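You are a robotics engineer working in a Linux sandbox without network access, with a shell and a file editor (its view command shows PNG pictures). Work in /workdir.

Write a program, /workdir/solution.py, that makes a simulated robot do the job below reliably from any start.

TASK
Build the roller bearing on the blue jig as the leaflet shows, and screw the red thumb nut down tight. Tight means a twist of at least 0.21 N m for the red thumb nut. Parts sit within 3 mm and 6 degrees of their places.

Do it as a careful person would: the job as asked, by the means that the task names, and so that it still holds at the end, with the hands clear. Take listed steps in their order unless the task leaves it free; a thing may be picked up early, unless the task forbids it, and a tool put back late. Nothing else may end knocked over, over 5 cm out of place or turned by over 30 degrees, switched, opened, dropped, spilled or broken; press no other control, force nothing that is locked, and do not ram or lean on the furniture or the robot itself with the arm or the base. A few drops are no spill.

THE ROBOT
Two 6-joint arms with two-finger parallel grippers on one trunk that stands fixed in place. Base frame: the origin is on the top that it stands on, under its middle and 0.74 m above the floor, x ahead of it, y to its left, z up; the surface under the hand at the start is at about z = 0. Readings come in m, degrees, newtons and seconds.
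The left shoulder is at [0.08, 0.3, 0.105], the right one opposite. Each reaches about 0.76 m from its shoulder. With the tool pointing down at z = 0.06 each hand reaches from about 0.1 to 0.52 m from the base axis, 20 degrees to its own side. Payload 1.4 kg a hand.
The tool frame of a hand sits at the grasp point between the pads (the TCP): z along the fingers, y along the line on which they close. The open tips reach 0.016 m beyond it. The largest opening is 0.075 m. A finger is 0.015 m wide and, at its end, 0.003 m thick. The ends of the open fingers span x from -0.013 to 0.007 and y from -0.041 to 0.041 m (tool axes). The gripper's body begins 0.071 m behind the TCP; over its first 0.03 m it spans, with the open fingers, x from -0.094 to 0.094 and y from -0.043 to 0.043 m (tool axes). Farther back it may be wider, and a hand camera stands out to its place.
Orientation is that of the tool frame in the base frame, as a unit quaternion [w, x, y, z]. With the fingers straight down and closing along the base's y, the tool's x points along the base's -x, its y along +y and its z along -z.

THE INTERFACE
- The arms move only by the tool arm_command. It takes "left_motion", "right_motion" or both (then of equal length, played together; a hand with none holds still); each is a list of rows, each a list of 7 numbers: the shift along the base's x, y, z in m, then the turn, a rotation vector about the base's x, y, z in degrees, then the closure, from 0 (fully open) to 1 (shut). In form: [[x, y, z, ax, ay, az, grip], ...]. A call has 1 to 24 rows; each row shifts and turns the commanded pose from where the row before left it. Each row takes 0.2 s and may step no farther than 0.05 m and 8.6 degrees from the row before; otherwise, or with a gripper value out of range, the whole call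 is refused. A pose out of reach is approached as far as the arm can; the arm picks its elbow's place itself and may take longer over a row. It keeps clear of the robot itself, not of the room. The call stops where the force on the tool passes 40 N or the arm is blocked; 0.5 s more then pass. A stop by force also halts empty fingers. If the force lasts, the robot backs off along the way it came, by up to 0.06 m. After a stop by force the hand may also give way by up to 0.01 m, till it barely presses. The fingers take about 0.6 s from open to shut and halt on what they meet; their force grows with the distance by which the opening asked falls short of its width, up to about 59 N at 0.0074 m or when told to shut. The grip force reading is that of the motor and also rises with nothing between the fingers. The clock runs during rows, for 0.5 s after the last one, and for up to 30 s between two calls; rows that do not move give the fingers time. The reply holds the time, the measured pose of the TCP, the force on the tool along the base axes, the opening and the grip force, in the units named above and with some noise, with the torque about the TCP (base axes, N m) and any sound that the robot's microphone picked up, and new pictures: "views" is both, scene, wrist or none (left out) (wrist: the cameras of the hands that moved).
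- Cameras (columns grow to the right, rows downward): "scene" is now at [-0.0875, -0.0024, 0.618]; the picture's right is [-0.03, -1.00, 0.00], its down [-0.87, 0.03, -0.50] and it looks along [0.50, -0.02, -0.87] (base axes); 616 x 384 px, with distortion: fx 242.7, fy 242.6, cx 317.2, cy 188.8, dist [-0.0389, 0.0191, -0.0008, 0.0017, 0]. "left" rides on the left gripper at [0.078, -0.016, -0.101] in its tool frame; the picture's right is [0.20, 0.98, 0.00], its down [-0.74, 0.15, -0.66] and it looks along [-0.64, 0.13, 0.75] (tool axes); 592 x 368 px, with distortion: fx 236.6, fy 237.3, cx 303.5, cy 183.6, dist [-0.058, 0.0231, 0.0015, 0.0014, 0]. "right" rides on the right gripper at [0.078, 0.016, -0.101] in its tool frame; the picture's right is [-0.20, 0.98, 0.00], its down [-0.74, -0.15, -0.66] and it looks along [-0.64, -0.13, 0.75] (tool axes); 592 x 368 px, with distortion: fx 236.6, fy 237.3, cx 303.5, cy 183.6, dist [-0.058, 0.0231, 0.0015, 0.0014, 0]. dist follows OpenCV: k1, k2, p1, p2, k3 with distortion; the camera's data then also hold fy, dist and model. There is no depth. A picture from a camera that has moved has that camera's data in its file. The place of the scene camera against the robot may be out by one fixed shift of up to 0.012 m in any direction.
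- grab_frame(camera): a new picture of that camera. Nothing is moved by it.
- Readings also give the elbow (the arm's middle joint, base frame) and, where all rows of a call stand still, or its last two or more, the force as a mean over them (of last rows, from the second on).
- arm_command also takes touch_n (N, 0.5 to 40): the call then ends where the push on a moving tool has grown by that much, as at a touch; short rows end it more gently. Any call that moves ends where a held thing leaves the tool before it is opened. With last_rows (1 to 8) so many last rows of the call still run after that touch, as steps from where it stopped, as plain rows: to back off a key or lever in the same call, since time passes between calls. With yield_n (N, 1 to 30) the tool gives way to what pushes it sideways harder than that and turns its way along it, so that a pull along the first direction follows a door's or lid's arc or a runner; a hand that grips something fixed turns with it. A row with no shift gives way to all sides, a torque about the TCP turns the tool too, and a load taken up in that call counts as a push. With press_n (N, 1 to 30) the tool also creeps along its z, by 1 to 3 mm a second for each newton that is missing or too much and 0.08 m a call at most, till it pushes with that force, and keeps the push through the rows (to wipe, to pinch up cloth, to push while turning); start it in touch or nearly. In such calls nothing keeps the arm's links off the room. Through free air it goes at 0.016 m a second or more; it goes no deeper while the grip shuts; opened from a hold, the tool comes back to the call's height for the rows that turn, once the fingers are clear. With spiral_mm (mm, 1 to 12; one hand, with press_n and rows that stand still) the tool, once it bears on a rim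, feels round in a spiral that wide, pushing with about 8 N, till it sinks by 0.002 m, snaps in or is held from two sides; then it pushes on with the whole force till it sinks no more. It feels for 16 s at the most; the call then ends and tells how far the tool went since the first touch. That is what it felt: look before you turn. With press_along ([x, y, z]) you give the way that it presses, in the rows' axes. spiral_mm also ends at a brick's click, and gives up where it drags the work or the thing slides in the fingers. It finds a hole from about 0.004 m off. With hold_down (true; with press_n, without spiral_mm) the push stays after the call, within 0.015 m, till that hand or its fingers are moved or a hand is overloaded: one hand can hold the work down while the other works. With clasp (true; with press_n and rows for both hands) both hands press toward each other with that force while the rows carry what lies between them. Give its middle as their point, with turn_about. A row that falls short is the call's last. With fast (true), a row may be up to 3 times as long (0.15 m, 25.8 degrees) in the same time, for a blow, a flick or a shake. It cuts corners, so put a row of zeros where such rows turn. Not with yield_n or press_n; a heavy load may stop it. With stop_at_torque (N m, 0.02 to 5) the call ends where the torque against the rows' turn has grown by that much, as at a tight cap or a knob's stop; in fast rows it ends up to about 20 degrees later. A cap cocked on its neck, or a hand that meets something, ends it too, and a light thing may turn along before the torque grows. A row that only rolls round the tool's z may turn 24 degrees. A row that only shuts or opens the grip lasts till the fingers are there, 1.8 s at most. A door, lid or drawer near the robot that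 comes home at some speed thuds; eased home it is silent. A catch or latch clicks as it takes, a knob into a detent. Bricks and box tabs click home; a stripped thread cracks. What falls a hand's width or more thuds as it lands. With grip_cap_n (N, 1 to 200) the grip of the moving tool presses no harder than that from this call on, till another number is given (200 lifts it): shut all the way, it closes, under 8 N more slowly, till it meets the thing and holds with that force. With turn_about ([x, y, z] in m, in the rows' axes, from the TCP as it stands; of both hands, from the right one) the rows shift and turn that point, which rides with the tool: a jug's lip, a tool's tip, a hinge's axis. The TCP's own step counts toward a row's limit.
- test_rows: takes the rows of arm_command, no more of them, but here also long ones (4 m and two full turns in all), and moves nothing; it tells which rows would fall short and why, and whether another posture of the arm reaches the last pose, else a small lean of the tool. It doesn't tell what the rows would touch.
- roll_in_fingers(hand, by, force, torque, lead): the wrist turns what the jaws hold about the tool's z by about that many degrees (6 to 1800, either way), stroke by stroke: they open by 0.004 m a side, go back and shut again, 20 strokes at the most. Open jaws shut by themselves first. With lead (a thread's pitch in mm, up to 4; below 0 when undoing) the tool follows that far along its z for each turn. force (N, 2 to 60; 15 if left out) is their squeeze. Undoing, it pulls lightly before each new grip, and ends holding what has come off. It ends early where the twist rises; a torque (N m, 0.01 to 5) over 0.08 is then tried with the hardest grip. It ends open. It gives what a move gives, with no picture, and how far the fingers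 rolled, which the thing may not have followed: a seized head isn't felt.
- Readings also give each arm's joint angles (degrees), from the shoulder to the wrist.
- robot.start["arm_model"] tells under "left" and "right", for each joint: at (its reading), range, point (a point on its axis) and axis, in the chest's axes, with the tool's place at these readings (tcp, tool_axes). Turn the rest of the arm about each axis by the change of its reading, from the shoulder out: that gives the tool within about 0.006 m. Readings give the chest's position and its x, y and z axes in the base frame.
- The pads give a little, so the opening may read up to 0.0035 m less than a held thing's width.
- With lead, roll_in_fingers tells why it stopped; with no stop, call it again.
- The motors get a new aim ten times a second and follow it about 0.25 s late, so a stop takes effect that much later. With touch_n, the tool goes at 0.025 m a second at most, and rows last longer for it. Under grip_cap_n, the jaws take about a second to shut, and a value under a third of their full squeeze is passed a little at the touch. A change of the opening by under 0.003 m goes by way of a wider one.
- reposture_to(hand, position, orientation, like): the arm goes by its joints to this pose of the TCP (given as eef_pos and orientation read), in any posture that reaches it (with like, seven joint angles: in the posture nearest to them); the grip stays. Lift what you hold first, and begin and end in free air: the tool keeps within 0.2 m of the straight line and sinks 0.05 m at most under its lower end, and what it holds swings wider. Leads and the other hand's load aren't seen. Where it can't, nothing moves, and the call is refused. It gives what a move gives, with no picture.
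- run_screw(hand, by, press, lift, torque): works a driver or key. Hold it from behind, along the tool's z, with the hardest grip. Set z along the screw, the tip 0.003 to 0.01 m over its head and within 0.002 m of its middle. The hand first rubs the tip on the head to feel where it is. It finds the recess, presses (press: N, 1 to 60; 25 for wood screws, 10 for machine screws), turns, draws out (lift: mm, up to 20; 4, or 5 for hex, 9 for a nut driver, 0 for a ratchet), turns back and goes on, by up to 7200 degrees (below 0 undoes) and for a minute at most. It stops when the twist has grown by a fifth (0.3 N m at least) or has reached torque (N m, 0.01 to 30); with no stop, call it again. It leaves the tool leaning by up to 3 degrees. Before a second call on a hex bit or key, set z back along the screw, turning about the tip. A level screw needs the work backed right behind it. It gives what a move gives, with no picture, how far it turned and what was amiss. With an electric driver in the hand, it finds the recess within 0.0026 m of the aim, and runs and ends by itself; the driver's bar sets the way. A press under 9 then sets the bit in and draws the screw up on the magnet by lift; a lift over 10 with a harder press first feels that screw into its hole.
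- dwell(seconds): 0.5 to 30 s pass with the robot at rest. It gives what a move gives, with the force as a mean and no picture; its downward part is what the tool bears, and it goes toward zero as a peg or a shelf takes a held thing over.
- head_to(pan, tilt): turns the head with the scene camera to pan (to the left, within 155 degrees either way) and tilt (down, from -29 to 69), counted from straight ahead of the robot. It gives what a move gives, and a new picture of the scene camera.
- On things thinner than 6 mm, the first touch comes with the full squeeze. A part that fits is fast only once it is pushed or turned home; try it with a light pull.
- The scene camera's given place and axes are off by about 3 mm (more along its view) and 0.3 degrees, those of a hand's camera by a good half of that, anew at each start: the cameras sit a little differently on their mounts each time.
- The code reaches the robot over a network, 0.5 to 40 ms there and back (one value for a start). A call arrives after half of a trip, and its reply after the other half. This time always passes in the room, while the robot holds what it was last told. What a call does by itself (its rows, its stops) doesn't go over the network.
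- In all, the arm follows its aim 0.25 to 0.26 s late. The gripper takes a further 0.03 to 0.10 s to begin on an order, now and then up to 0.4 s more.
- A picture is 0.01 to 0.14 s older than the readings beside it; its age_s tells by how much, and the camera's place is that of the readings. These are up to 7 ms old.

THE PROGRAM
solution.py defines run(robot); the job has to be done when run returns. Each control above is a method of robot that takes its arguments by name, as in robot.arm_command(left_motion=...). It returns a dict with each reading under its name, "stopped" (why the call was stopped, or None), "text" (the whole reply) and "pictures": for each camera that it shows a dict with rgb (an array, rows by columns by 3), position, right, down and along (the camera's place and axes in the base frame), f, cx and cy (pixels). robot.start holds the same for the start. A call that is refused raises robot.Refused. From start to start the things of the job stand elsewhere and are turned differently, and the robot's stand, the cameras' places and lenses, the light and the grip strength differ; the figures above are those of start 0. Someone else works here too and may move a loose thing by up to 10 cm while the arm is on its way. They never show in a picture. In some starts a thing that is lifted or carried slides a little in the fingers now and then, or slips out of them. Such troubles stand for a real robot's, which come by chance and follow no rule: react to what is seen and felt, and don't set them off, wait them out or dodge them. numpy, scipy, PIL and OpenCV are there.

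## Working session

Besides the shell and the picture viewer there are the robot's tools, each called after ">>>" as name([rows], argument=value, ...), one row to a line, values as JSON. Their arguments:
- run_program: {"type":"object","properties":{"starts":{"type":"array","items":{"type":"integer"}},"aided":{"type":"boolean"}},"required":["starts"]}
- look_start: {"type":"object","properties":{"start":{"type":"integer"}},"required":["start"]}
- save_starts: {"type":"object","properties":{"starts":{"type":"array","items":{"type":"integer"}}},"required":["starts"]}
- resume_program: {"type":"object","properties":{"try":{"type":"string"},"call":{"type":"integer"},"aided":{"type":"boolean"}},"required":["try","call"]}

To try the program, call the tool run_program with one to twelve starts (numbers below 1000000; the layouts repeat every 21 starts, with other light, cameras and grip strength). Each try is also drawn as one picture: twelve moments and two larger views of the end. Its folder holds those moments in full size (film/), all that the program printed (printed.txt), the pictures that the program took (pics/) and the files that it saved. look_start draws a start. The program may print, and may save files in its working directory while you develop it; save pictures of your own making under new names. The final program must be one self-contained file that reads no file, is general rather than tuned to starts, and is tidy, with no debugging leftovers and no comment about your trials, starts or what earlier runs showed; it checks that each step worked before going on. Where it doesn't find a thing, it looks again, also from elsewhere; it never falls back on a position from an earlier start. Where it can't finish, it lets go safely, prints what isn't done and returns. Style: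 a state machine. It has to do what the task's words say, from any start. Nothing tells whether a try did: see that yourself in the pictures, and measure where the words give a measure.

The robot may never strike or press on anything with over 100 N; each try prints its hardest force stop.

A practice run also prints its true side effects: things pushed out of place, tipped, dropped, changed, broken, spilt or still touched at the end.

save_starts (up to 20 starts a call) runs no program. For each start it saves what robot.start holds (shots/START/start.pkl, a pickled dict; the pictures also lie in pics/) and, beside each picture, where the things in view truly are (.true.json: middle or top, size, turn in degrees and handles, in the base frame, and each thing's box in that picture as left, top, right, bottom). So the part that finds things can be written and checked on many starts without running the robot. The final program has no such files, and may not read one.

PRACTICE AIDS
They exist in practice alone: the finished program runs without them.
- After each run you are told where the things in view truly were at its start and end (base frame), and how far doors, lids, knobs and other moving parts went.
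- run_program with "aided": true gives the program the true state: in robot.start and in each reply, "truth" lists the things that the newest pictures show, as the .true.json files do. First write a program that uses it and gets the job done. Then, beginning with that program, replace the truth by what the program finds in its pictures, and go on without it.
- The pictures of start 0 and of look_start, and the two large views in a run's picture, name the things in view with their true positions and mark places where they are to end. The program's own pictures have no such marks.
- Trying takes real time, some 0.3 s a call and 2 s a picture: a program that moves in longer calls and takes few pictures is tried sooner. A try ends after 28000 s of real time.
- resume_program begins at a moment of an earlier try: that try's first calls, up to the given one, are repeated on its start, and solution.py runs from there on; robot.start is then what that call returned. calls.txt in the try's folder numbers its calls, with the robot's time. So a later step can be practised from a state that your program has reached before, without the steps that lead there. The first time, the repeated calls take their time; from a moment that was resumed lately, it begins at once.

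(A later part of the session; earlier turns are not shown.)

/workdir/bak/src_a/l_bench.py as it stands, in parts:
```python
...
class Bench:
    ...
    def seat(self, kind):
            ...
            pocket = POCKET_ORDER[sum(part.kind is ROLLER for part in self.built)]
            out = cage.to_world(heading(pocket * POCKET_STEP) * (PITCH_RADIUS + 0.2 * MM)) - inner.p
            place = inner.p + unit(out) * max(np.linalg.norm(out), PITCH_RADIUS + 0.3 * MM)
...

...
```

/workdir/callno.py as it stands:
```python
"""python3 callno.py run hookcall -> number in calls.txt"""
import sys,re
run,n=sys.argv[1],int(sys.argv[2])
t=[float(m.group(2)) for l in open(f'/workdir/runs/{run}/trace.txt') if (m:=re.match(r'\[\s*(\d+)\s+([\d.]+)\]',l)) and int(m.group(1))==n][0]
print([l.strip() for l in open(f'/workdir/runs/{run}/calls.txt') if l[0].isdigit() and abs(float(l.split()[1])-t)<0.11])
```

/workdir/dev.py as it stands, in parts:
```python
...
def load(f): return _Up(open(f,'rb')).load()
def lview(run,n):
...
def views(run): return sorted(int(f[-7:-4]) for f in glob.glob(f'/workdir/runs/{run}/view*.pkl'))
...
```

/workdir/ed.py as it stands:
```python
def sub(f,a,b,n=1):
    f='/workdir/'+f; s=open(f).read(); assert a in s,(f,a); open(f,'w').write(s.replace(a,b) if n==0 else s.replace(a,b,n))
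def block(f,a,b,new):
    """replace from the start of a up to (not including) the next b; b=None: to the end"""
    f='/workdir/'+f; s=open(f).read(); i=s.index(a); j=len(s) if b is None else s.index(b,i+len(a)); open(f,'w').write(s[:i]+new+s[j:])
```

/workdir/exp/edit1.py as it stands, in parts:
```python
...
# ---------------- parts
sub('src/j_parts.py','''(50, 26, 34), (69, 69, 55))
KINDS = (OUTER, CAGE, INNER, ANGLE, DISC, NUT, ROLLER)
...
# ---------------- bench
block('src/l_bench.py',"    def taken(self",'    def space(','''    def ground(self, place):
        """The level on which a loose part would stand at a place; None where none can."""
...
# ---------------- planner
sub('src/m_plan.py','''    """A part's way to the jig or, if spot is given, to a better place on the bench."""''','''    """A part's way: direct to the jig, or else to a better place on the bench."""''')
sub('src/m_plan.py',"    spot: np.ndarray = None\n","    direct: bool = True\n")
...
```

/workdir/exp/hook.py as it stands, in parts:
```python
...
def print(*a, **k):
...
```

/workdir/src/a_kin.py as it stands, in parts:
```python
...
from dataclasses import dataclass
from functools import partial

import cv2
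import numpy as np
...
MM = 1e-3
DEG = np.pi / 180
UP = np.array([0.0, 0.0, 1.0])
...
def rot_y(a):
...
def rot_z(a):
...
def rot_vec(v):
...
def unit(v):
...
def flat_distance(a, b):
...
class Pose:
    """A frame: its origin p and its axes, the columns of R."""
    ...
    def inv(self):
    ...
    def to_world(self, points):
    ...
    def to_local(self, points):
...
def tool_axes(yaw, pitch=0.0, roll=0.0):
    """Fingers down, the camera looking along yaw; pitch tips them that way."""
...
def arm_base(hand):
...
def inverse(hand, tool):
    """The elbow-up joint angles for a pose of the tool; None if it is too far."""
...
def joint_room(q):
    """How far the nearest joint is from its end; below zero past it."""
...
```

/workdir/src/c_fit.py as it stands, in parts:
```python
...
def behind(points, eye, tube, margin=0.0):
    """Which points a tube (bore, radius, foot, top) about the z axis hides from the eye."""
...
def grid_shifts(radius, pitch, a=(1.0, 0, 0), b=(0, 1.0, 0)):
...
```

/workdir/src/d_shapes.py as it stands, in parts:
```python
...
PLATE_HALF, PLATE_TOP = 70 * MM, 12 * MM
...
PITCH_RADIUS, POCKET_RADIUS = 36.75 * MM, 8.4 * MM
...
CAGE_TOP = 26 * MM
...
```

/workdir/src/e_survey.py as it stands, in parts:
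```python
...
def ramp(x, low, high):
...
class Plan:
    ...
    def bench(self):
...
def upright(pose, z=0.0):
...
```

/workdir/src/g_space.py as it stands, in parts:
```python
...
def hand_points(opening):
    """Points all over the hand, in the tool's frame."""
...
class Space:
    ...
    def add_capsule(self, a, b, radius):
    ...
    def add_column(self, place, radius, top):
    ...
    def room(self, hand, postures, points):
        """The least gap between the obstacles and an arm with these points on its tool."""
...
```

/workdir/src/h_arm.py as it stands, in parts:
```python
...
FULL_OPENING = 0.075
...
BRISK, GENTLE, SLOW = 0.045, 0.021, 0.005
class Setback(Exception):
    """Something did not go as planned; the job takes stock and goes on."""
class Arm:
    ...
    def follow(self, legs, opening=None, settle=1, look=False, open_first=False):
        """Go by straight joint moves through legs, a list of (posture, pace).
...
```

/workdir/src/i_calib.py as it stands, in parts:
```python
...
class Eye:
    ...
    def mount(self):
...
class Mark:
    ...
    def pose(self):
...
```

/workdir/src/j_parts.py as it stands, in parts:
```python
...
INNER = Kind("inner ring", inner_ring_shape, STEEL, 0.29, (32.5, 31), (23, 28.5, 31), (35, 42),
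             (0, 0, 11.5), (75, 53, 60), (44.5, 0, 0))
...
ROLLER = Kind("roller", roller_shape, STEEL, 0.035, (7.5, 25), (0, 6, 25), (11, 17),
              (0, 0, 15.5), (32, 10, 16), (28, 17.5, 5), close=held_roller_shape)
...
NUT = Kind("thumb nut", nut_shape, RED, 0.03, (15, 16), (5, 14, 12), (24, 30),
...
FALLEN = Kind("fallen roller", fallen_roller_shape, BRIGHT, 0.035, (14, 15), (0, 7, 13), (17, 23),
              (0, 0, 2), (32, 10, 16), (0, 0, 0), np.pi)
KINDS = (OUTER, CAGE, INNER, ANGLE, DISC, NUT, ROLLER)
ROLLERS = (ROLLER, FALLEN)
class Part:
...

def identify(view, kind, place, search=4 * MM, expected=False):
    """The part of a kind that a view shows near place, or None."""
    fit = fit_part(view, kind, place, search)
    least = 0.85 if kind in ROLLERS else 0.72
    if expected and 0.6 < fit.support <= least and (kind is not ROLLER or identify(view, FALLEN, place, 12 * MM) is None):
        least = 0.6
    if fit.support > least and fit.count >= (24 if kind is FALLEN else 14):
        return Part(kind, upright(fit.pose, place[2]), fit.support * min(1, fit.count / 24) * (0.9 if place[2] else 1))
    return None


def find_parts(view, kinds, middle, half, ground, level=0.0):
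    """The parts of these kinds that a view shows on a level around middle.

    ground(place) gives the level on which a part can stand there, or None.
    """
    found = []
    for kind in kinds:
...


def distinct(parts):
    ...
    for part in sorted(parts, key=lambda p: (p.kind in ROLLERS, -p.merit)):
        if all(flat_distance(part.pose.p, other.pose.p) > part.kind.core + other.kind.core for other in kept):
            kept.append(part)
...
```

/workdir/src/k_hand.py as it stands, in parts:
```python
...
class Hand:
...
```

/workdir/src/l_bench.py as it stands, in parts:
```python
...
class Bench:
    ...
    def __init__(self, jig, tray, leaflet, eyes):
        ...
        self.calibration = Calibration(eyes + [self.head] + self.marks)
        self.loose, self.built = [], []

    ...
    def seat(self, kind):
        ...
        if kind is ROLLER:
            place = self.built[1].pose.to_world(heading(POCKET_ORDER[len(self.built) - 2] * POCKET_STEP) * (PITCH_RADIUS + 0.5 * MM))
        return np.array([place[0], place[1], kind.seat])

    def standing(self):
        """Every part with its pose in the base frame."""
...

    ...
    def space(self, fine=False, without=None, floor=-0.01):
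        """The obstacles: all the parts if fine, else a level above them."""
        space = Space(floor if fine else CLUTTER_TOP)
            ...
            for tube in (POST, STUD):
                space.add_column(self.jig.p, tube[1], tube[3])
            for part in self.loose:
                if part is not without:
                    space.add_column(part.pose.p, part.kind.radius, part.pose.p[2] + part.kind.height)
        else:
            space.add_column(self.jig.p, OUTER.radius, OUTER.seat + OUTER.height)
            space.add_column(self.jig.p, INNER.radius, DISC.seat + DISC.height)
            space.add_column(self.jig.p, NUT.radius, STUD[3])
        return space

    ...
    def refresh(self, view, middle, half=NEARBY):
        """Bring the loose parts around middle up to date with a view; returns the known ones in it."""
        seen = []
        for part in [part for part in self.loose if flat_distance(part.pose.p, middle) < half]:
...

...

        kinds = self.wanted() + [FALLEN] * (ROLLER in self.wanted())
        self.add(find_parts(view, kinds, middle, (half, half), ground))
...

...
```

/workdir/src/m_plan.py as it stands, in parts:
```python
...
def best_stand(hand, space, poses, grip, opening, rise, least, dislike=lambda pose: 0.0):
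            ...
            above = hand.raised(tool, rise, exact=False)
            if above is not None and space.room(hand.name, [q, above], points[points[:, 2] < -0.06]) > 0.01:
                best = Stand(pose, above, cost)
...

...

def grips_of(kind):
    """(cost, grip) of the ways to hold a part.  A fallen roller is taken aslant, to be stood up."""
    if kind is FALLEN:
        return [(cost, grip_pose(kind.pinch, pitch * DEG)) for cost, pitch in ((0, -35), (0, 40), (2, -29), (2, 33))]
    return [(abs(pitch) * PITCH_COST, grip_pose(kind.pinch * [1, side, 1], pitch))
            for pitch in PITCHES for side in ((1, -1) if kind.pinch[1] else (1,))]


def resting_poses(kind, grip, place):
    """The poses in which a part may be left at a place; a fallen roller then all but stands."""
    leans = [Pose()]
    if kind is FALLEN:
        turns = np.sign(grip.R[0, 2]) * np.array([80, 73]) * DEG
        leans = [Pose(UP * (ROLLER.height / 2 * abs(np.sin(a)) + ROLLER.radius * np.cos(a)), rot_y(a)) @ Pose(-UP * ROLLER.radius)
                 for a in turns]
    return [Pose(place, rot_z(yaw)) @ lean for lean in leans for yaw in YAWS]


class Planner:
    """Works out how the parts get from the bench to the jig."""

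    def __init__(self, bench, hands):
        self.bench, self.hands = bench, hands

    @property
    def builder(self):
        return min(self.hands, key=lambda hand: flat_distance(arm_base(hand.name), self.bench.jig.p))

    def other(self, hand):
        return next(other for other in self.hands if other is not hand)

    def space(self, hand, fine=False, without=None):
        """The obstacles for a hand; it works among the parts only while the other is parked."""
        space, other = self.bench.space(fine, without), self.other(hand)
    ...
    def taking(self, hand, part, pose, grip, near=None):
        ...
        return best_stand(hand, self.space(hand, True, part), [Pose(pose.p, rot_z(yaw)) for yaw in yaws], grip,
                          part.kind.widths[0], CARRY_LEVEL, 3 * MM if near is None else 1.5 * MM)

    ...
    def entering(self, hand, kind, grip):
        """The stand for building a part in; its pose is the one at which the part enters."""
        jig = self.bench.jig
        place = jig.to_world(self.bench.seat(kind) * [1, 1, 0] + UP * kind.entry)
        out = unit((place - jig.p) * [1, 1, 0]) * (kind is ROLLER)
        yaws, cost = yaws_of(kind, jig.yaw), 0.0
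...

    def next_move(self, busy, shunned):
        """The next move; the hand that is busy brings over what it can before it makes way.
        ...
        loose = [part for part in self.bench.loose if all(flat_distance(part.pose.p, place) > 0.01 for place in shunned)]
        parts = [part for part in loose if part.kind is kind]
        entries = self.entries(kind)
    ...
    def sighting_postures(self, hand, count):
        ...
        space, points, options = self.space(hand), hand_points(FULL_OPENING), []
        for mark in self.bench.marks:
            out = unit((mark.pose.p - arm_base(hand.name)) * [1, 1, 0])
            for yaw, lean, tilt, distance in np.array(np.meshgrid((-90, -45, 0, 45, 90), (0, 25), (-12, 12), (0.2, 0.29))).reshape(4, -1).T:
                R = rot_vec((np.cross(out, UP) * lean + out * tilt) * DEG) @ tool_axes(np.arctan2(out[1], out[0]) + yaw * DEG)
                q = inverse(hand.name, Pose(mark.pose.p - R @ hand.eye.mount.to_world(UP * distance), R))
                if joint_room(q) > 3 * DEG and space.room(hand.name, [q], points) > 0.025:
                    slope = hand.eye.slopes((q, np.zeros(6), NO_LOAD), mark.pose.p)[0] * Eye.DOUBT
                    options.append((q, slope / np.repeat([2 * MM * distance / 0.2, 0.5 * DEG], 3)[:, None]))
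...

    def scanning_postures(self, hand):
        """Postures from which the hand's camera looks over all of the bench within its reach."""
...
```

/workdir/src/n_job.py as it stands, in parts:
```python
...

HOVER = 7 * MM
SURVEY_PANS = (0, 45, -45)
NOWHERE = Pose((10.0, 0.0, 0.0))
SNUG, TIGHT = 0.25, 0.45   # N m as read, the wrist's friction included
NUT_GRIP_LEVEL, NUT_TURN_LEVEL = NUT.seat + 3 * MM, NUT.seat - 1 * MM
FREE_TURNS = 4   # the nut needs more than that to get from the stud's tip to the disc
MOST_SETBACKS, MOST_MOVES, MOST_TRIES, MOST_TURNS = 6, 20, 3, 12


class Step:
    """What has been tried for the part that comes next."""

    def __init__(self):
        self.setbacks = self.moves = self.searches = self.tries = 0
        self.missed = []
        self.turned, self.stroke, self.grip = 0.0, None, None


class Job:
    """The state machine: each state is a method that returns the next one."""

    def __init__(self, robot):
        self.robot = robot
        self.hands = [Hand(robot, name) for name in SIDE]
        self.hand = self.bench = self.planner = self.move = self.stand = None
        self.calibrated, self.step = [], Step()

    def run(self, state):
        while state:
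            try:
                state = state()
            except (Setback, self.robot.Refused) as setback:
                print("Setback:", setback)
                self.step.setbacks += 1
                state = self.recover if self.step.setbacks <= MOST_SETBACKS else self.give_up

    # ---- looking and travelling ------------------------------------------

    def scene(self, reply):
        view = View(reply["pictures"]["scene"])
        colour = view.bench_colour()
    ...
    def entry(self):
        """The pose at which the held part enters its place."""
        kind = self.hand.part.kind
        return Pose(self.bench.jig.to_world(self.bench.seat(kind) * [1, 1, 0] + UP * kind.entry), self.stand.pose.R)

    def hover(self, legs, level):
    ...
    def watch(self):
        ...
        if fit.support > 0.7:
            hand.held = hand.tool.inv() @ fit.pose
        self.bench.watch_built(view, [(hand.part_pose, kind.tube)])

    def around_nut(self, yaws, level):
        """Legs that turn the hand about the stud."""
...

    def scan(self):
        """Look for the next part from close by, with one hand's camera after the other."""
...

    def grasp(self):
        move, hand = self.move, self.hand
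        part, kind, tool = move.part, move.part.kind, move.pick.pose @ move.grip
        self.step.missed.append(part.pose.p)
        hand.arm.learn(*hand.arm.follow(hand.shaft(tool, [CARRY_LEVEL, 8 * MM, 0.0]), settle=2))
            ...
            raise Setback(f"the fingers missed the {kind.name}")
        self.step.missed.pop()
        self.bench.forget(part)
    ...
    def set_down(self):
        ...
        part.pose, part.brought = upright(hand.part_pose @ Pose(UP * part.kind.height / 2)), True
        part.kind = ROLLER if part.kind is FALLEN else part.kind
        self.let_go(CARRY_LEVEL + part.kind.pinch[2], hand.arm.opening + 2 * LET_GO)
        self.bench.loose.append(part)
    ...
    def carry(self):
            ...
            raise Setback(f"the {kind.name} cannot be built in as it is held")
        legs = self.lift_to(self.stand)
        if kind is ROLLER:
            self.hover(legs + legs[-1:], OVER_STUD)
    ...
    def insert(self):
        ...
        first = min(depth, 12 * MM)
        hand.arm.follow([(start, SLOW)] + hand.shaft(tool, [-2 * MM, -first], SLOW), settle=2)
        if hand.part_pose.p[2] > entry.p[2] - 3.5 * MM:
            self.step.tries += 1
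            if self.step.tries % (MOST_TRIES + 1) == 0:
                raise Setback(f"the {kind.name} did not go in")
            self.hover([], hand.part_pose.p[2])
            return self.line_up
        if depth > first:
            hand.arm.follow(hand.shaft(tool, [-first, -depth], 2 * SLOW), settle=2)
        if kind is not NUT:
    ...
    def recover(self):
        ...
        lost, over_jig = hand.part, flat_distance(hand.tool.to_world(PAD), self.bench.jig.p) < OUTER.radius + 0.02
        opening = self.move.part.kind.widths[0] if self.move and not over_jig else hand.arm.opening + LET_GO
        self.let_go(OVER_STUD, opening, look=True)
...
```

```bash
cd /workdir; cat > exp/e1.py <<'E'
from ed import *
# ---- insertion
block('src/n_job.py','HOVER = 7 * MM','class Job:','''HOVER = 7 * MM
SURVEY_PANS = (0, 45, -45)
NOWHERE = Pose((10.0, 0.0, 0.0))
SNUG, TIGHT = 0.25, 0.45   # N m as read, the wrist's friction included
NUT_GRIP_LEVEL, NUT_TURN_LEVEL = NUT.seat + 3 * MM, NUT.seat - 1 * MM
FREE_TURNS = 4   # the nut needs more than that to get from the stud's tip to the disc
MOST_SETBACKS, MOST_MOVES, MOST_SEARCHES, MOST_TRIES, MOST_TURNS = 10, 30, 2, 5, 12


class Aim:
    """Where to aim a held part, given that it may be off from where it seems, most of all along the line of sight."""

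    def __init__(self, sight):
        draws = np.random.default_rng(0).standard_t(3, (2000, 4))
        self.errors = (0.45 * draws[:, :3] + 1.1 * draws[:, 3:] * sight) * MM
        self.weights, self.shift, self.tries = np.ones(len(draws)), np.zeros(3), 0

    def chances(self, shifts):
        """For each shift and each error, whether the part goes in."""
        return ramp(np.linalg.norm((shifts[:, None] + self.errors)[..., :2], axis=2), 1.4 * MM, 0.8 * MM)

    def landed(self, offset, rim):
        """Aim anew, as the part landed at offset from its entry; rim gives the height of what lies around that."""
        places = offset + self.errors
        self.weights *= 1 - 0.95 * self.chances(offset[None])[0]
        if rim:
            self.weights /= 1 + ((places[:, 2] - rim(places)) / (0.7 * MM)) ** 2
        shifts = grid_shifts(4 * MM, 0.3 * MM)
        self.shift, self.tries = shifts[np.argmax(self.chances(shifts) @ self.weights)], self.tries + 1


class Step:
    """What has been tried for the part that comes next."""

    def __init__(self):
        self.setbacks = self.moves = self.searches = 0
        self.failed, self.outlooks = [], []
        self.turned, self.stroke, self.grip = 0.0, None, None

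    def shuns(self, part):
        return sum(flat_distance(part.pose.p, place) < 0.01 for place in self.failed) > 1


''')
sub('src/n_job.py','self.move = self.stand = None','self.move = self.stand = self.aim = None')
sub('src/n_job.py','''        return Pose(self.bench.jig.to_world(self.bench.seat(kind) * [1, 1, 0] + UP * kind.entry), self.stand.pose.R)
''','''        return Pose(self.bench.entry(kind) + self.aim.shift, self.stand.pose.R)
''')
sub('src/n_job.py','''        kind = self.hand.part.kind
        return Pose(self.bench.entry(kind) +''','''        return Pose(self.bench.entry(self.hand.part.kind) +''')
sub('src/n_job.py','''            hand.held = hand.tool.inv() @ fit.pose
        self.bench.watch_built''','''            hand.held = hand.tool.inv() @ fit.pose
        elif fit.support < 0.47 and self.step.setbacks < 3:
            raise Setback(f"the {kind.name} has shifted in the fingers")
        self.bench.watch_built''')
block('src/n_job.py','    def scan(self):','    def grasp(self):','''    def search(self):
        """Look for the next part: with the head camera, then from close by, outward from where a part went missing."""
        step = self.step
        if not step.outlooks:
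            step.searches += 1
            step.failed, step.outlooks = [], self.planner.outlooks(self.bench.last_loss)
            return self.survey if step.searches <= MOST_SEARCHES else self.give_up
        hand, posture, place = step.outlooks.pop(0)
        self.travel(self.use(hand), posture, FULL_OPENING, margin=0.02)
        self.bench.refresh(self.look(), place, 0.16)
        return self.choose

    def choose(self):
        step = self.step
        if self.bench.next_kind is None:
            return self.finish
        self.move = self.planner.next_move(self.hand, [part for part in self.bench.loose if not step.shuns(part)])
        if self.move is None:
            return self.search
        step.moves += 1
        return self.approach if step.moves <= MOST_MOVES else self.give_up

    def approach(self):
        """Go above the part, and see whether it is still there."""
        move, hand = self.move, self.use(self.move.hand)
        part, kind, expected = move.part, move.part.kind, move.part.pose.p
        self.travel(hand, move.pick.above, kind.widths[0])
        if part not in self.bench.refresh(self.look(), expected):
            self.step.failed.append(expected)
            self.bench.forget(part)
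            return self.choose
        move.pick = part.kind is kind and self.planner.taking(hand, part, part.pose, move.grip, move.pick.pose)
        return self.grasp if move.pick and flat_distance(expected, part.pose.p) < 0.015 else self.choose

''')
sub('src/n_job.py','self.step.missed.append','self.step.failed.append')
sub('src/n_job.py','self.step.missed.pop','self.step.failed.pop')
sub('src/n_job.py','''        part.kind = ROLLER if part.kind is FALLEN else part.kind
''','''        part.kind = ROLLER if abs(stand.pose.R[2, 0]) > 0.5 else part.kind
''')
sub('src/n_job.py','''        legs = self.lift_to(self.stand)
        if kind is ROLLER:''','''        self.aim = Aim(self.stand.pose.R @ unit(hand.held.to_local(hand.eye.mount.p) - UP * kind.height / 2))
        legs = self.lift_to(self.stand)
        if kind is ROLLER:''')
block('src/n_job.py','        hand.arm.follow([(start, SLOW)]','        if depth > first:','''        hand.arm.follow([(start, SLOW)] + hand.shaft(tool, [-2 * MM, -first], SLOW), settle=2)
        offset = hand.part_pose.p - self.bench.entry(kind)
        if offset[2] > min(5 * MM - first, -3.2 * MM):
            self.aim.landed(offset + UP * FLEX * (offset[2] + first), self.bench.pocket_rim if kind is ROLLER else None)
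            if self.aim.tries == MOST_TRIES:
                raise Setback(f"the {kind.name} did not go in")
            self.hover([], hand.part_pose.p[2])
            return self.line_up
''')
sub('src/n_job.py','SURVEY_PANS = (0','FLEX = 0.15   # of how far a hand stays short of its aim, the share that the motors do not show\nSURVEY_PANS = (0')
sub('src/n_job.py','''        opening = self.move.part.kind.widths[0]''','''        self.bench.last_loss = hand.tool.p if lost else self.bench.last_loss
        opening = self.move.part.kind.widths[0]''')
# ---- bench
sub('src/l_bench.py','(PITCH_RADIUS + 0.5 * MM))','(PITCH_RADIUS + 0.2 * MM))')
sub('src/l_bench.py','self.loose, self.built = [], []','self.loose, self.built, self.last_loss = [], [], jig.p')
sub('src/l_bench.py','''    def standing(self):''','''    def entry(self, kind):
        """Where the next part of a kind enters its place, in the base frame."""
        return self.jig.to_world(self.seat(kind) * [1, 1, 0] + UP * kind.entry)

    def pocket_rim(self, offsets):
        """How high above its entry a roller lands at these offsets from it: on the inner ring or on the prongs."""
        outward = offsets @ unit((self.entry(ROLLER) - self.jig.p) * [1, 1, 0])
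        return PLATE_TOP - ROLLER.entry + np.where(outward < -1.1 * MM, INNER.height, CAGE_TOP)

    def standing(self):''')
sub('src/l_bench.py','''                space.add_column(self.jig.p, tube[1], tube[3])
            for part in self.loose:
                if part is not without:
                    space.add_column(part.pose.p, part.kind.radius, part.pose.p[2] + part.kind.height)
''','''                space.add_column(self.jig.p, tube[1], tube[3])
            if without and self.built:
                space.add_column(self.jig.p, PITCH_RADIUS + ROLLER.radius, INNER.seat + INNER.height)
            for part in self.loose:
                if part.kind is FALLEN and part is not without:
                    space.add_capsule(*part.pose.to_world(block((-6 * MM, 6 * MM), [0], [ROLLER.radius])), 9 * MM)
                elif part is not without:
                    space.add_column(part.pose.p, part.kind.radius, part.pose.p[2] + part.kind.height)
''')
sub('src/l_bench.py','''"""The obstacles: all the parts if fine, else a level above them."""''','''"""The obstacles: all the parts (without the one to be taken) if fine, else a level above them."""''')
block('src/l_bench.py','        seen = []','        kinds = self.wanted() + [FALLEN]','''        seen, unsure = [], []
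        for part in [part for part in self.loose if flat_distance(part.pose.p, middle) < half]:
            again = recognise(view, part)
            if again:
                part.kind, part.pose, part.merit = again.kind, again.pose, max(again.merit, part.merit)
                seen.append(part)
            elif self.in_plain_sight(view, part):
                self.forget(part)
                self.last_loss = part.pose.p
            elif part.kind in ROLLERS:
                part.merit = 0.0

        def ground(place):
            taken = any(flat_distance(place, part.pose.p) < part.kind.core + 6 * MM for part in self.loose if part.merit)
            hidden = behind((place + UP * 0.02 - self.jig.p)[None], view.pose.p - self.jig.p, BEARING)[0]
            return None if taken or hidden else self.ground(place)

''')
sub('src/l_bench.py','seen, unsure = [], []','seen = []')
# ---- parts
block('src/j_parts.py','def identify(','def find_parts(','''def identify(view, kind, place, search=4 * MM, expected=False):
    """The part of a kind that a view shows near place, or None."""
    fit = fit_part(view, kind, place, search)
    if fit.support > (0.6 if expected else 0.85 if kind in ROLLERS else 0.72) and fit.count >= (24 if kind is FALLEN else 14):
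        return Part(kind, upright(fit.pose, place[2]), fit.support * min(1, fit.count / 24) * (0.9 if place[2] else 1))
    return None


def recognise(view, part):
    """A known part as a view shows it, or None; a roller may turn out to lie, or to stand."""
    found = [identify(view, part.kind, part.pose.p, 10 * MM, expected=True)]
    if part.kind in ROLLERS and not (found[0] and found[0].merit > 0.95):
        found.append(identify(view, FALLEN if part.kind is ROLLER else ROLLER, part.pose.p, 12 * MM))
    return max(filter(None, found), key=lambda again: again.merit, default=None)


''')
sub('src/j_parts.py','(0, 0, 2), (32, 10, 16), (0, 0, 0), np.pi)','(0, 0, 2), (36, 10, 27), (0, 0, 0), np.pi)')
sub('src/j_parts.py','> part.kind.core + other.kind.core for','> part.kind.core + other.kind.core - 1.5 * MM for')
# ---- planner
block('src/m_plan.py','def grips_of(kind):','class Planner:','''def grips_of(kind):
    """(cost, grip) of the ways to hold a part.

    A fallen roller is taken aslant, to be stood up; if it is hemmed in, it is
    first taken from above, by its side or by its ends, to a free place.
    """
    if kind is FALLEN:
        return ([(cost, grip_pose(kind.pinch, pitch * DEG)) for cost, pitch in ((0, -35), (0, 40), (2, -29), (2, 33))]
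                + [(12 + abs(pitch) * PITCH_COST, Pose(R=rot_z(turn)) @ grip_pose(kind.pinch, pitch))
                   for pitch in PITCHES[:9] for turn in (0, np.pi / 2)])
    return [(abs(pitch) * PITCH_COST, grip_pose(kind.pinch * [1, side, 1], pitch))
            for pitch in PITCHES for side in ((1, -1) if kind.pinch[1] else (1,))]


def resting_poses(kind, grip, place):
    """The poses in which a part may be left at a place; a fallen roller held aslant then all but stands."""
    leans = [Pose()]
    if kind is FALLEN and abs(grip.R[0, 2]) > np.sin(25.5 * DEG):
        turns = np.sign(grip.R[0, 2]) * np.array([80, 73]) * DEG
        leans = [Pose(UP * (ROLLER.height / 2 * abs(np.sin(a)) + ROLLER.radius * np.cos(a)), rot_y(a)) @ Pose(-UP * ROLLER.radius)
                 for a in turns]
    return [Pose(place, rot_z(yaw)) @ lean for lean in leans for yaw in YAWS]


def viewing_posture(hand, place, yaw, lean, tilt, distance):
    """The posture in which a hand's camera looks at a place; the angles, in degrees, count from the way out to it."""
    out = unit((place - arm_base(hand.name)) * [1, 1, 0])
    R = rot_vec((np.cross(out, UP) * lean + out * tilt) * DEG) @ tool_axes(np.arctan2(out[1], out[0]) + yaw * DEG)
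    q = inverse(hand.name, Pose(place - R @ hand.eye.mount.to_world(UP * distance), R))
    return q if joint_room(q) > 3 * DEG else None


''')
sub('src/m_plan.py','''        jig = self.bench.jig
        place = jig.to_world(self.bench.seat(kind) * [1, 1, 0] + UP * kind.entry)
''','''        jig, place = self.bench.jig, self.bench.entry(kind)
''')
block('src/m_plan.py','    def next_move(self, busy, shunned):','        parts = [part for part in loose if part.kind is kind]','''    def next_move(self, busy, loose):
        """The next move of one of the loose parts; the hand that is busy brings over what it can before it makes way."""
        kind = self.bench.next_kind
''')
block('src/m_plan.py','        for mark in self.bench.marks:\n            out = unit','                    slope = hand.eye','''        for mark in self.bench.marks:
            for angle in product((-90, -45, 0, 45, 90), (0, 25), (-12, 12), (0.2, 0.29)):
                q = viewing_posture(hand, mark.pose.p, *angle)
                if q is not None and space.room(hand.name, [q], points) > 0.025:
''')
sub('src/m_plan.py','for angle in product','for *angles, distance in product')
sub('src/m_plan.py','mark.pose.p, *angle)','mark.pose.p, *angles, distance)')
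block('src/m_plan.py','    def scanning_postures(self, hand):',None,'''    def outlooks(self, start):
        """(hand, posture, place) from which the hands' cameras look at the jig from all sides and over all of the bench.

        Those near start come first.
        """
        jig, points, options = self.bench.jig.p, hand_points(FULL_OPENING), []
        spaces = {hand: self.bench.space() for hand in self.hands}
        targets = [(jig, yaw) for yaw in (-90, 0, 90)] + [(start * [1, 1, 0], 0)]
        targets += [(place, (-40, 40)[k % 2]) for k, place in enumerate(block(np.arange(0.1, 0.8, 0.16), np.arange(-0.64, 0.7, 0.16), [0.0]))]
        for place, yaw in targets:
            hands = sorted(self.hands, key=lambda hand: flat_distance(arm_base(hand.name), place) - 0.1 * (hand is self.builder))
            ways = ((hand, viewing_posture(hand, place, yaw, lean, 0, 0.22)) for hand in hands for lean in (0, 15, -15, 30))
            options += islice(((hand, q, place) for hand, q in ways if q is not None and spaces[hand].room(hand.name, [q], points) > 0.025), 1)
        order = [(self.builder, None, start)]
        while options:
            hand, _, last = order[-1]
            costs = [flat_distance(place, start) + flat_distance(place, last) + 0.3 * (other is not hand) for other, _, place in options]
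            order.append(options.pop(np.argmin(costs)))
        return order[1:]
''')
sub('src/m_plan.py',"        spaces = {hand: self.bench.space() for hand in self.hands}\n","")
sub('src/m_plan.py',"jig, points, options = self.bench.jig.p, hand_points(FULL_OPENING), []","jig, space, points, options = self.bench.jig.p, self.bench.space(), hand_points(FULL_OPENING), []")
sub('src/m_plan.py',"spaces[hand].room","space.room")
sub('src/a_kin.py','from functools import partial\n','from functools import partial\nfrom itertools import islice, product\n')
E
python3 -c "exec(open('exp/e1.py').read())"; python3 build.py; cat exp/p1.py
```

```text
['begin', 'survey', 'search', 'choose', 'approach', 'grasp', 'set_down', 'carry', 'line_up', 'insert', 'screw', 'regrip', 'release', 'inspect', 'press', 'recover', 'finish', 'give_up']
2427 lines
import sys; sys.path.insert(0,'/workdir')
from dev import *
NAMES={'bearing roller':ROLLER,'ribbed inner ring':INNER,'brass cage':CAGE,'wide outer ring':OUTER,'clamp disc':DISC,'thin angle ring':ANGLE,'red thumb nut':NUT}
class R: pass
def sim(i,verbose=False):
    rb=R(); rb.start=start(i); hands=[Hand(rb,n) for n in SIDE]
    jig,tray,lf,T=pickle.load(open(f'shots/{i}/lay.pkl','rb'))
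    b=Bench(jig,tray,lf,[h.eye for h in hands]); b.loose=[Part(NAMES[t['name']],Pose([*t['centre'][:2],0],rot_z(t['yaw']*DEG))) for t in T]
    pl=Planner(b,hands); out=[]; t0=time.process_time()
    for h in hands: h.arm.q=park_posture(h.name)
    out.append('S%d,%d'%tuple(len(pl.sighting_postures(h,6)) for h in hands)); busy=pl.builder
    while b.next_kind and len(out)<45:
        k=b.next_kind
        if not any(p.kind is k for p in b.loose):
            e=pl.entries(k); out.append('(%s%s%s)'%(k.name[0],'[%d]'%len(pl.stroke(e[0][1],e[0][2])) if k is NUT and e else '','%.0f'%(np.arcsin(e[0][2].R[0,2])/DEG) if e else 'X')); b.built.append(Part(k,Pose(b.seat(k)))); continue
        m=pl.next_move(busy,[])
        if m is None: p=[p for p in b.loose if p.kind is k][0]; out.append('FAIL:%s%s'%(k.name,p.pose.p[:2])); b.forget(p); b.built.append(Part(k,Pose(b.seat(k)))); continue
        busy=m.hand; pitch=np.arcsin(m.grip.R[0,2])/DEG; tag=m.hand.name[0].upper()+k.name[0]+('%.0f'%pitch if abs(pitch)>1 else '')
        pl.other(m.hand).arm.q=park_posture(pl.other(m.hand).name); q0=m.hand.arm.q; w=find_way(pl.space(m.hand),m.hand.name,q0,m.pick.above,hand_points(0.075)); m.hand.arm.q=m.pick.above; m.hand.hold(m.part,m.grip.inv())
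        st=pl.entering(m.hand,k,m.grip) if m.direct else pl.leaving(m.hand,m.part,m.grip)
        w2=find_way(pl.space(m.hand),m.hand.name,m.pick.above,st.above,m.hand.points(k.widths[2])); m.hand.hold(None,None); m.hand.arm.q=st.above; pl.other(m.hand).arm.q=park_posture(pl.other(m.hand).name)
        if k is NUT and m.direct: tag+='[%d]'%len(pl.stroke(m.hand,m.grip))
        tag+='!'*(w is None)+'?'*(w2 is None)
        if m.direct: b.forget(m.part); m.part.pose=Pose(b.seat(k)); b.built.append(m.part); out.append(tag)
        else: m.part.pose=Pose(st.pose.p); m.part.brought=True; out.append(tag+'>')
        if verbose: print(tag,m.cost,st.pose.p,m.pick.above/DEG,st.above/DEG)
    print(i,' '.join(out),'%.0fs'%(time.process_time()-t0),flush=True)
if __name__=='__main__':
    for i in map(int,sys.argv[1:]): sim(i,len(sys.argv)==2)
```

```bash
cd /workdir; sed -i 's/pl.next_move(busy,\[\])/pl.next_move(busy,b.loose)/' exp/p1.py; python3 exp/p1.py 0 4; cat > exp/r2.py <<'E'
from dev import *
import os
def jobat(run,n):
    ns=[int(f[-7:-4]) for f in glob.glob(f'/workdir/runs/{run}/job*.pkl')]; k=max(x for x in ns if x<=n)
    job=load(f'/workdir/runs/{run}/job{k:03d}.pkl')[0]; job.bench.__dict__.setdefault('last_loss',job.bench.jig.p); return job
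def rollers(v): return [(np.array(t['centre'])*1e3).round().astype(int).tolist()+[t['tilt']] for t in v.truth or [] if 'roller' in t['name'] and 'jig' not in t['name'] and 'tray' not in t['name'] and not(abs(t['centre'][2]-0.030)<0.002)]
def test(run,ns,clear=False):
    for n in ns:
        v=lview(run,n); job=jobat(run,n); b=job.bench
        if clear: b.loose=[p for p in b.loose if p.kind not in ROLLERS]
        t=time.process_time(); b.refresh(v,b.jig.p,0.2)
        print(n,v.phase,[(p.kind.name[:4],(p.pose.p*1e3).round().astype(int).tolist(),round(p.merit,2)) for p in b.loose if p.kind in ROLLERS],'| true',rollers(v),'%.1f'%(time.process_time()-t))
    return job
E
python3 -c "
exec(open('exp/r2.py').read())
print(views('027_start105')[-60:]); print(views('027_start109')[-50:])
test('027_start105',[278,339,409]); job=test('027_start109',[291])
t=time.process_time(); o=job.planner.outlooks(job.bench.jig.p); print(len(o),time.process_time()-t,[(h.name[0],*(p[:2]*100).round().astype(int).tolist()) for h,q,p in o])
"
```

```text
0 S6,6 Li Lc Lr Lr Lr Lr Lr Lr Lr Rr Rr15 Rr Rr Lr40> Lr Lo (a0) Lc (t[31]0) 18s
4 S6,6 Li Lc Lr Lr Lr Lr Lr Lr Lr Lr Lr Lr Rr> Rr> Lr Lr Lo30> Lo La (c0) (t[31]0) 11s
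[214, 218, 221, 223, 224, 231, 235, 239, 247, 257, 258, 261, 269, 270, 273, 275, 278, 279, 280, 283, 284, 287, 289, 290, 298, 300, 303, 305, 306, 309, 315, 318, 323, 326, 329, 330, 335, 336, 339, 342, 344, 353, 363, 373, 380, 386, 389, 390, 394, 395, 398, 404, 405, 409, 415, 416, 419, 424, 425, 428]
[129, 131, 134, 137, 145, 146, 149, 152, 155, 156, 165, 174, 181, 182, 185, 188, 193, 195, 204, 208, 213, 214, 220, 222, 225, 228, 229, 230, 231, 232, 233, 234, 239, 240, 243, 253, 254, 259, 262, 264, 268, 269, 271, 272, 276, 282, 285, 291, 292, 295]
278 recover [('roll', [158, -265, 0], 1.0), ('fall', [240, 33, 12], 0.9), ('roll', [463, 517, 0], 0.84), ('roll', [480, 494, 0], 0.77)] | true [[151, -265, 13, 0], [189, 2, 13, 127], [236, 33, 19, 90]] 2.7
339 approach [('fall', [241, 32, 12], 0.9), ('roll', [463, 517, 0], 0.84), ('roll', [480, 494, 0], 0.77), ('roll', [196, 4, 0], 0.58)] | true [[189, 2, 13, 127], [236, 32, 19, 90]] 2.7
409 inspect [('roll', [463, 517, 0], 0.84), ('roll', [480, 494, 0], 0.77), ('fall', [241, 32, 12], 0.0)] | true [[236, 32, 19, 90]] 2.0
291 approach [('fall', [267, 117, 0], 1.0), ('fall', [265, 94, 0], 0.94)] | true [[269, 93, 7, 90], [272, 116, 7, 90]] 3.1
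0 0.3827005149999998 []
```

```bash
cd /workdir; sed -i 's/yaw, lean, 0, 0.22))/yaw, lean, 0, 0.26))/' src/m_plan.py; python3 -c "
exec(open('exp/r2.py').read())
for run,n in (('027_start109',291),('027_start105',339)):
    job=jobat(run,n)
    t=time.process_time(); o=job.planner.outlooks(job.bench.jig.p); print(len(o),time.process_time()-t,[(h.name[0],*(p[:2]*100).round().astype(int).tolist()) for h,q,p in o])
job=test('027_start105',[339])
for h in job.hands: h.hold(None,None)
job.hands[0].arm.q=park_posture('left'); print(job.bench.jig.p,job.bench.jig.yaw/DEG)
for p in job.bench.loose:
  if p.kind is FALLEN:
    t=time.process_time(); m=job.planner.relay(p,job.hands); print(p.pose.p,p.pose.yaw/DEG,m and (m.hand.name,m.cost,m.grip.R.round(2)),time.process_time()-t)
job=test('027_start109',[291])
for p in job.bench.loose:
  if p.kind is FALLEN:
    t=time.process_time(); m=job.planner.relay(p,job.hands); print(p.pose.p,p.pose.yaw/DEG,m and (m.hand.name,m.cost,m.grip.R.round(2)),time.process_time()-t)
"
```

```text
24 0.21958349900000007 [('l', 38, 14), ('l', 38, 14), ('l', 38, 14), ('l', 38, 14), ('l', 26, 16), ('l', 26, 0), ('l', 42, 0), ('l', 42, 32), ('l', 26, 32), ('l', 10, 16), ('l', 10, 0), ('r', 26, -16), ('r', 26, -32), ('r', 26, -48), ('r', 42, -48), ('r', 10, -48), ('r', 10, -64), ('r', 26, -64), ('l', 42, 48), ('l', 26, 48), ('l', 10, 48), ('l', 10, 64), ('l', 26, 64), ('l', 42, 64)]
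26 0.2103486670000001 [('l', 27, 7), ('l', 27, 7), ('l', 27, 7), ('l', 27, 7), ('l', 26, 0), ('l', 26, 16), ('l', 42, 16), ('l', 42, 0), ('l', 10, 0), ('l', 10, 16), ('l', 26, 32), ('l', 42, 32), ('l', 42, 48), ('l', 26, 48), ('l', 10, 48), ('l', 10, 64), ('l', 26, 64), ('r', 26, -16), ('r', 42, -16), ('r', 42, -32), ('r', 26, -32), ('r', 26, -48), ('r', 42, -48), ('r', 10, -48), ('r', 10, -64), ('r', 26, -64)]
339 approach [('fall', [241, 32, 12], 0.9), ('roll', [463, 517, 0], 0.84), ('roll', [480, 494, 0], 0.77), ('roll', [196, 4, 0], 0.58)] | true [[189, 2, 13, 127], [236, 32, 19, 90]] 3.9
[0.2744 0.0698 0.    ] -0.4955777462340365
[0.2408 0.0319 0.012 ] 127.4324386935263 None 0.30614253300000005
291 approach [('fall', [267, 117, 0], 1.0), ('fall', [265, 94, 0], 0.94)] | true [[269, 93, 7, 90], [272, 116, 7, 90]] 3.5
[0.2674 0.1173 0.    ] 133.85254101535554 None 0.28839877799999947
[0.265  0.0943 0.    ] 137.42420508892894 ('left', np.float64(4.360765646887487), array([[-0., -1.,  0.],
       [-1.,  0.,  0.],
       [ 0.,  0., -1.]])) 0.3935690039999997
```

```bash
cd /workdir; cat > exp/e2.py <<'E'
from ed import *
sub('src/m_plan.py','''                + [(12 + abs(pitch) * PITCH_COST, Pose(R=rot_z(turn)) @ grip_pose(kind.pinch, pitch))
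                   for pitch in PITCHES[:9] for turn in (0, np.pi / 2)])''','''                + [(12 + abs(pitch) * PITCH_COST + ahead, Pose(R=rot_z(turn)) @ grip_pose(kind.pinch + [ahead * MM, 0, 0], pitch))
                   for pitch in PITCHES[:9] for turn in (0, np.pi / 2) for ahead in (0, 4)])''')
sub('src/m_plan.py','''            ways = ((hand, viewing_posture(hand, place, yaw, lean, 0, 0.26)) for hand in hands for lean in (0, 15, -15, 30))
''','''            ways = ((hand, viewing_posture(hand, place, yaw, lean, 0, distance))
                    for hand in hands for lean, distance in ((0, 0.26), (-15, 0.24), (15, 0.36)))
''')
E
python3 -c "exec(open('exp/e2.py').read())"; python3 -c "
exec(open('exp/r2.py').read())
for run,n in (('027_start109',291),):
    job=jobat(run,n)
    t=time.process_time(); o=job.planner.outlooks(job.bench.jig.p); print(len(o),time.process_time()-t,[(h.name[0],*(p[:2]*100).round().astype(int).tolist()) for h,q,p in o])
job=test('027_start105',[339])
for h in job.hands: h.hold(None,None)
for p in job.bench.loose:
  if p.kind is FALLEN:
    t=time.process_time(); m=job.planner.relay(p,job.hands); print(p.pose.p,p.pose.yaw/DEG,m and (m.hand.name,m.cost,m.grip.R.round(2)),time.process_time()-t)
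job=test('027_start109',[291]); job.bench.loose.pop()
for p in job.bench.loose:
  if p.kind is FALLEN:
    t=time.process_time(); m=job.planner.relay(p,job.hands); print(p.pose.p,p.pose.yaw/DEG,m and (m.hand.name,m.cost,m.grip.R.round(2)),time.process_time()-t)
"; ls runs/027_start105/job4*; python3 callno.py 027_start105 409
```

```text
36 0.14174013800000007 [('l', 38, 14), ('l', 38, 14), ('l', 38, 14), ('l', 38, 14), ('l', 42, 16), ('l', 26, 16), ('l', 26, 0), ('l', 42, 0), ('l', 58, 0), ('l', 58, 16), ('l', 42, 32), ('l', 26, 32), ('l', 10, 16), ('l', 10, 0), ('l', 58, 32), ('l', 58, 48), ('l', 42, 48), ('l', 26, 48), ('l', 10, 48), ('l', 10, 64), ('l', 26, 64), ('l', 42, 64), ('r', 42, -16), ('r', 26, -16), ('r', 26, -32), ('r', 42, -32), ('r', 58, -16), ('r', 58, -32), ('r', 42, -48), ('r', 26, -48), ('r', 10, -48), ('r', 10, -64), ('r', 26, -64), ('r', 42, -64), ('r', 58, -64), ('l', 10, -32)]
339 approach [('fall', [241, 32, 12], 0.9), ('roll', [463, 517, 0], 0.84), ('roll', [480, 494, 0], 0.77), ('roll', [196, 4, 0], 0.58)] | true [[189, 2, 13, 127], [236, 32, 19, 90]] 3.4
[0.2408 0.0319 0.012 ] 127.4324386935263 None 0.6246420990000008
291 approach [('fall', [267, 117, 0], 1.0), ('fall', [265, 94, 0], 0.94)] | true [[269, 93, 7, 90], [272, 116, 7, 90]] 3.4
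[0.2674 0.1173 0.    ] 133.85254101535554 ('left', np.float64(1.2541756760889113), array([[-0.77,  0.  ,  0.64],
       [ 0.  ,  1.  ,  0.  ],
       [-0.64,  0.  , -0.77]])) 0.4538320010000003
runs/027_start105/job404.pkl
runs/027_start105/job405.pkl
runs/027_start105/job407.pkl
runs/027_start105/job408.pkl
runs/027_start105/job409.pkl
runs/027_start105/job414.pkl
runs/027_start105/job415.pkl
runs/027_start105/job416.pkl
runs/027_start105/job419.pkl
runs/027_start105/job423.pkl
runs/027_start105/job424.pkl
runs/027_start105/job425.pkl
runs/027_start105/job428.pkl
['409 928.6 s arm_command']
```

```bash
cd /workdir; python3 -c "
exec(open('exp/r2.py').read())
job=test('027_start105',[339])
for h in job.hands: h.hold(None,None)
p=[p for p in job.bench.loose if p.kind is FALLEN][0]
print(job.bench.jig.to_local(p.pose.p)); 
for h in job.hands:
  sp=job.planner.space(h,True,p)
  for c,g in grips_of(FALLEN)[4:]:
    if abs(g.R[1,1])>0.5: continue
    o=[]
    for yaw in yaws_of(FALLEN,p.pose.yaw):
        tool=Pose(p.pose.p,rot_z(yaw))@g; q=h.posture(tool,exact=False); pts=tool.to_world(hand_points(0.036)); gaps=[ob(pts).min() for ob in sp.obstacles]
        o.append((q is not None,round(min(gaps)*1e3,1),int(np.argmin(gaps))))
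    print(h.name,round(c,1),o)
  break
"
```

```text
339 approach [('fall', [241, 32, 12], 0.9), ('roll', [463, 517, 0], 0.84), ('roll', [480, 494, 0], 0.77), ('roll', [196, 4, 0], 0.58)] | true [[189, 2, 13, 127], [236, 32, 19, 90]] 3.3
[-0.0333 -0.0382  0.012 ]
left 12.0 [(True, np.float64(-0.6), 8), (True, np.float64(-12.1), 8)]
left 16.0 [(True, np.float64(2.0), 4), (True, np.float64(-12.5), 8)]
left 12.6 [(True, np.float64(-2.0), 8), (True, np.float64(-10.4), 8)]
left 16.6 [(True, np.float64(1.2), 8), (True, np.float64(-10.9), 8)]
left 12.6 [(True, np.float64(-0.2), 8), (True, np.float64(-12.9), 8)]
left 16.6 [(True, np.float64(2.0), 4), (True, np.float64(-13.9), 8)]
left 13.2 [(True, np.float64(-3.4), 8), (True, np.float64(-8.5), 8)]
left 17.2 [(True, np.float64(-0.6), 8), (True, np.float64(-10.3), 8)]
left 13.2 [(True, np.float64(-0.6), 8), (True, np.float64(-13.6), 8)]
left 17.2 [(True, np.float64(2.0), 4), (True, np.float64(-15.5), 8)]
left 13.9 [(True, np.float64(-4.7), 8), (True, np.float64(-6.7), 8)]
left 17.9 [(True, np.float64(-1.7), 8), (True, np.float64(-9.7), 8)]
left 13.9 [(True, np.float64(-1.0), 8), (True, np.float64(-14.2), 8)]
left 17.9 [(True, np.float64(2.0), 4), (True, np.float64(-17.1), 8)]
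left 14.8 [(True, np.float64(-6.4), 8), (True, np.float64(-4.7), 8)]
left 18.8 [(True, np.float64(-2.9), 8), (True, np.float64(-8.6), 8)]
left 14.8 [(True, np.float64(-1.4), 8), (True, np.float64(-15.7), 8)]
left 18.8 [(True, np.float64(2.0), 4), (True, np.float64(-18.5), 8)]
```

```bash
cd /workdir; sed -i 's/3 \* MM if near is None else 1.5 \* MM)/1.5 * MM if near or pose.p[2] else 3 * MM)/' src/m_plan.py; grep -n "if near or" src/m_plan.py
cat > exp/x1.py <<'E'

def PATCH(job):
    job.bench.last_loss=job.bench.jig.p; job.step=Step(); job.aim=None
    job.bench.loose=[p for p in job.bench.loose if p.kind not in ROLLERS]
E
python3 build.py resume=runs/027_start105/job409.pkl extra=exp/x1.py state=search
```

```text
129:                          part.kind.widths[0], CARRY_LEVEL, 1.5 * MM if near or pose.p[2] else 3 * MM)
['begin', 'survey', 'search', 'choose', 'approach', 'grasp', 'set_down', 'carry', 'line_up', 'insert', 'screw', 'regrip', 'release', 'inspect', 'press', 'recover', 'finish', 'give_up']
2432 lines
```

>>> resume_program(try="027_start105", call=409, aided=true)

```text
start 105: the program ran to its end; ended at 2037 s after 491 calls; force stops 0; side effects: none; picture: runs/029_start105/film.png
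truly, at the start (base frame, m): bearing roller middle [0.371, 0.034, 0.013], turned -11.0 degrees; bearing roller middle [0.405, -0.027, 0.013], turned 166.0 degrees; bearing roller middle [0.161, -0.002, 0.013], turned 150.0 degrees; bearing roller middle [0.151, -0.265, 0.013], turned 159.0 degrees; bearing roller middle [0.386, -0.158, 0.013], turned 7.0 degrees; bearing roller middle [0.286, 0.178, 0.013], turned -119.0 degrees; bearing roller middle [0.143, -0.141, 0.013], turned 156.0 degrees; bearing roller middle [0.356, -0.216, 0.013], turned -36.0 degrees; bearing roller middle [0.521, -0.222, 0.013], turned 149.0 degrees; bearing roller middle [0.12, -0.034, 0.013], turned 118.0 degrees; bearing roller middle [0.264, -0.31, 0.013], turned -114.0 degrees; bearing roller middle [0.119, 0.108, 0.013], turned -142.0 degrees; ribbed inner ring middle [0.157, 0.18, 0.016], turned 170.0 degrees; brass cage middle [0.299, 0.31, 0.013], turned 5.0 degrees; wide outer ring middle [0.414, 0.465, 0.018], turned -38.0 degrees; clamp disc middle [0.41, 0.102, 0.005], turned -79.0 degrees
truly, at the end (base frame, m): bearing roller middle [0.301, 0.088, 0.03], turned 48.0 degrees; bearing roller middle [0.252, 0.101, 0.03], turned -92.0 degrees; bearing roller middle [0.269, 0.033, 0.03], turned 149.0 degrees; bearing roller middle [0.251, 0.039, 0.03], turned 75.0 degrees; bearing roller middle [0.285, 0.034, 0.046], turned -49.0 degrees; bearing roller middle [0.234, 0.07, 0.03], turned 119.0 degrees; bearing roller middle [0.238, 0.052, 0.03], turned -174.0 degrees; bearing roller middle [0.288, 0.101, 0.03], turned -110.0 degrees; bearing roller middle [0.145, 0.026, 0.007], turned -103.0 degrees; bearing roller middle [0.27, 0.106, 0.03], turned -109.0 degrees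; bearing roller middle [0.368, 0.122, 0.007], turned -96.0 degrees; ribbed inner ring middle [0.27, 0.07, 0.028], turned 125.0 degrees; brass cage middle [0.269, 0.07, 0.025], turned -61.0 degrees; wide outer ring middle [0.271, 0.068, 0.03], turned -119.0 degrees; thin angle ring middle [0.27, 0.07, 0.05], turned 49.0 degrees; clamp disc middle [0.27, 0.07, 0.062], turned -80.0 degrees
Setback: the outer ring has shifted in the fingers
Setback: the outer ring has shifted in the fingers
Setback: the left arm stopped: stopped in row 15 (left hand): the held thing left the tool; the commanded pose is now the measured one
Setback: the angle ring did not go in
Setback: the angle ring did not go in
Setback: the angle ring did not go in
Setback: the left arm stopped: stopped in row 10 (left hand): the held thing left the tool; the commanded pose is now the measured one
Setback: the left arm stopped: stopped in row 5 (left hand): the held thing left the tool; the commanded pose is now the measured one
Setback: the fingers did not get down beside the clamp disc
Setback: the right arm stopped: stopped in row 16 (right hand): the held thing left the tool; the commanded pose is now the measured one
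Not done: thumb nut
calls 900 built 17
```

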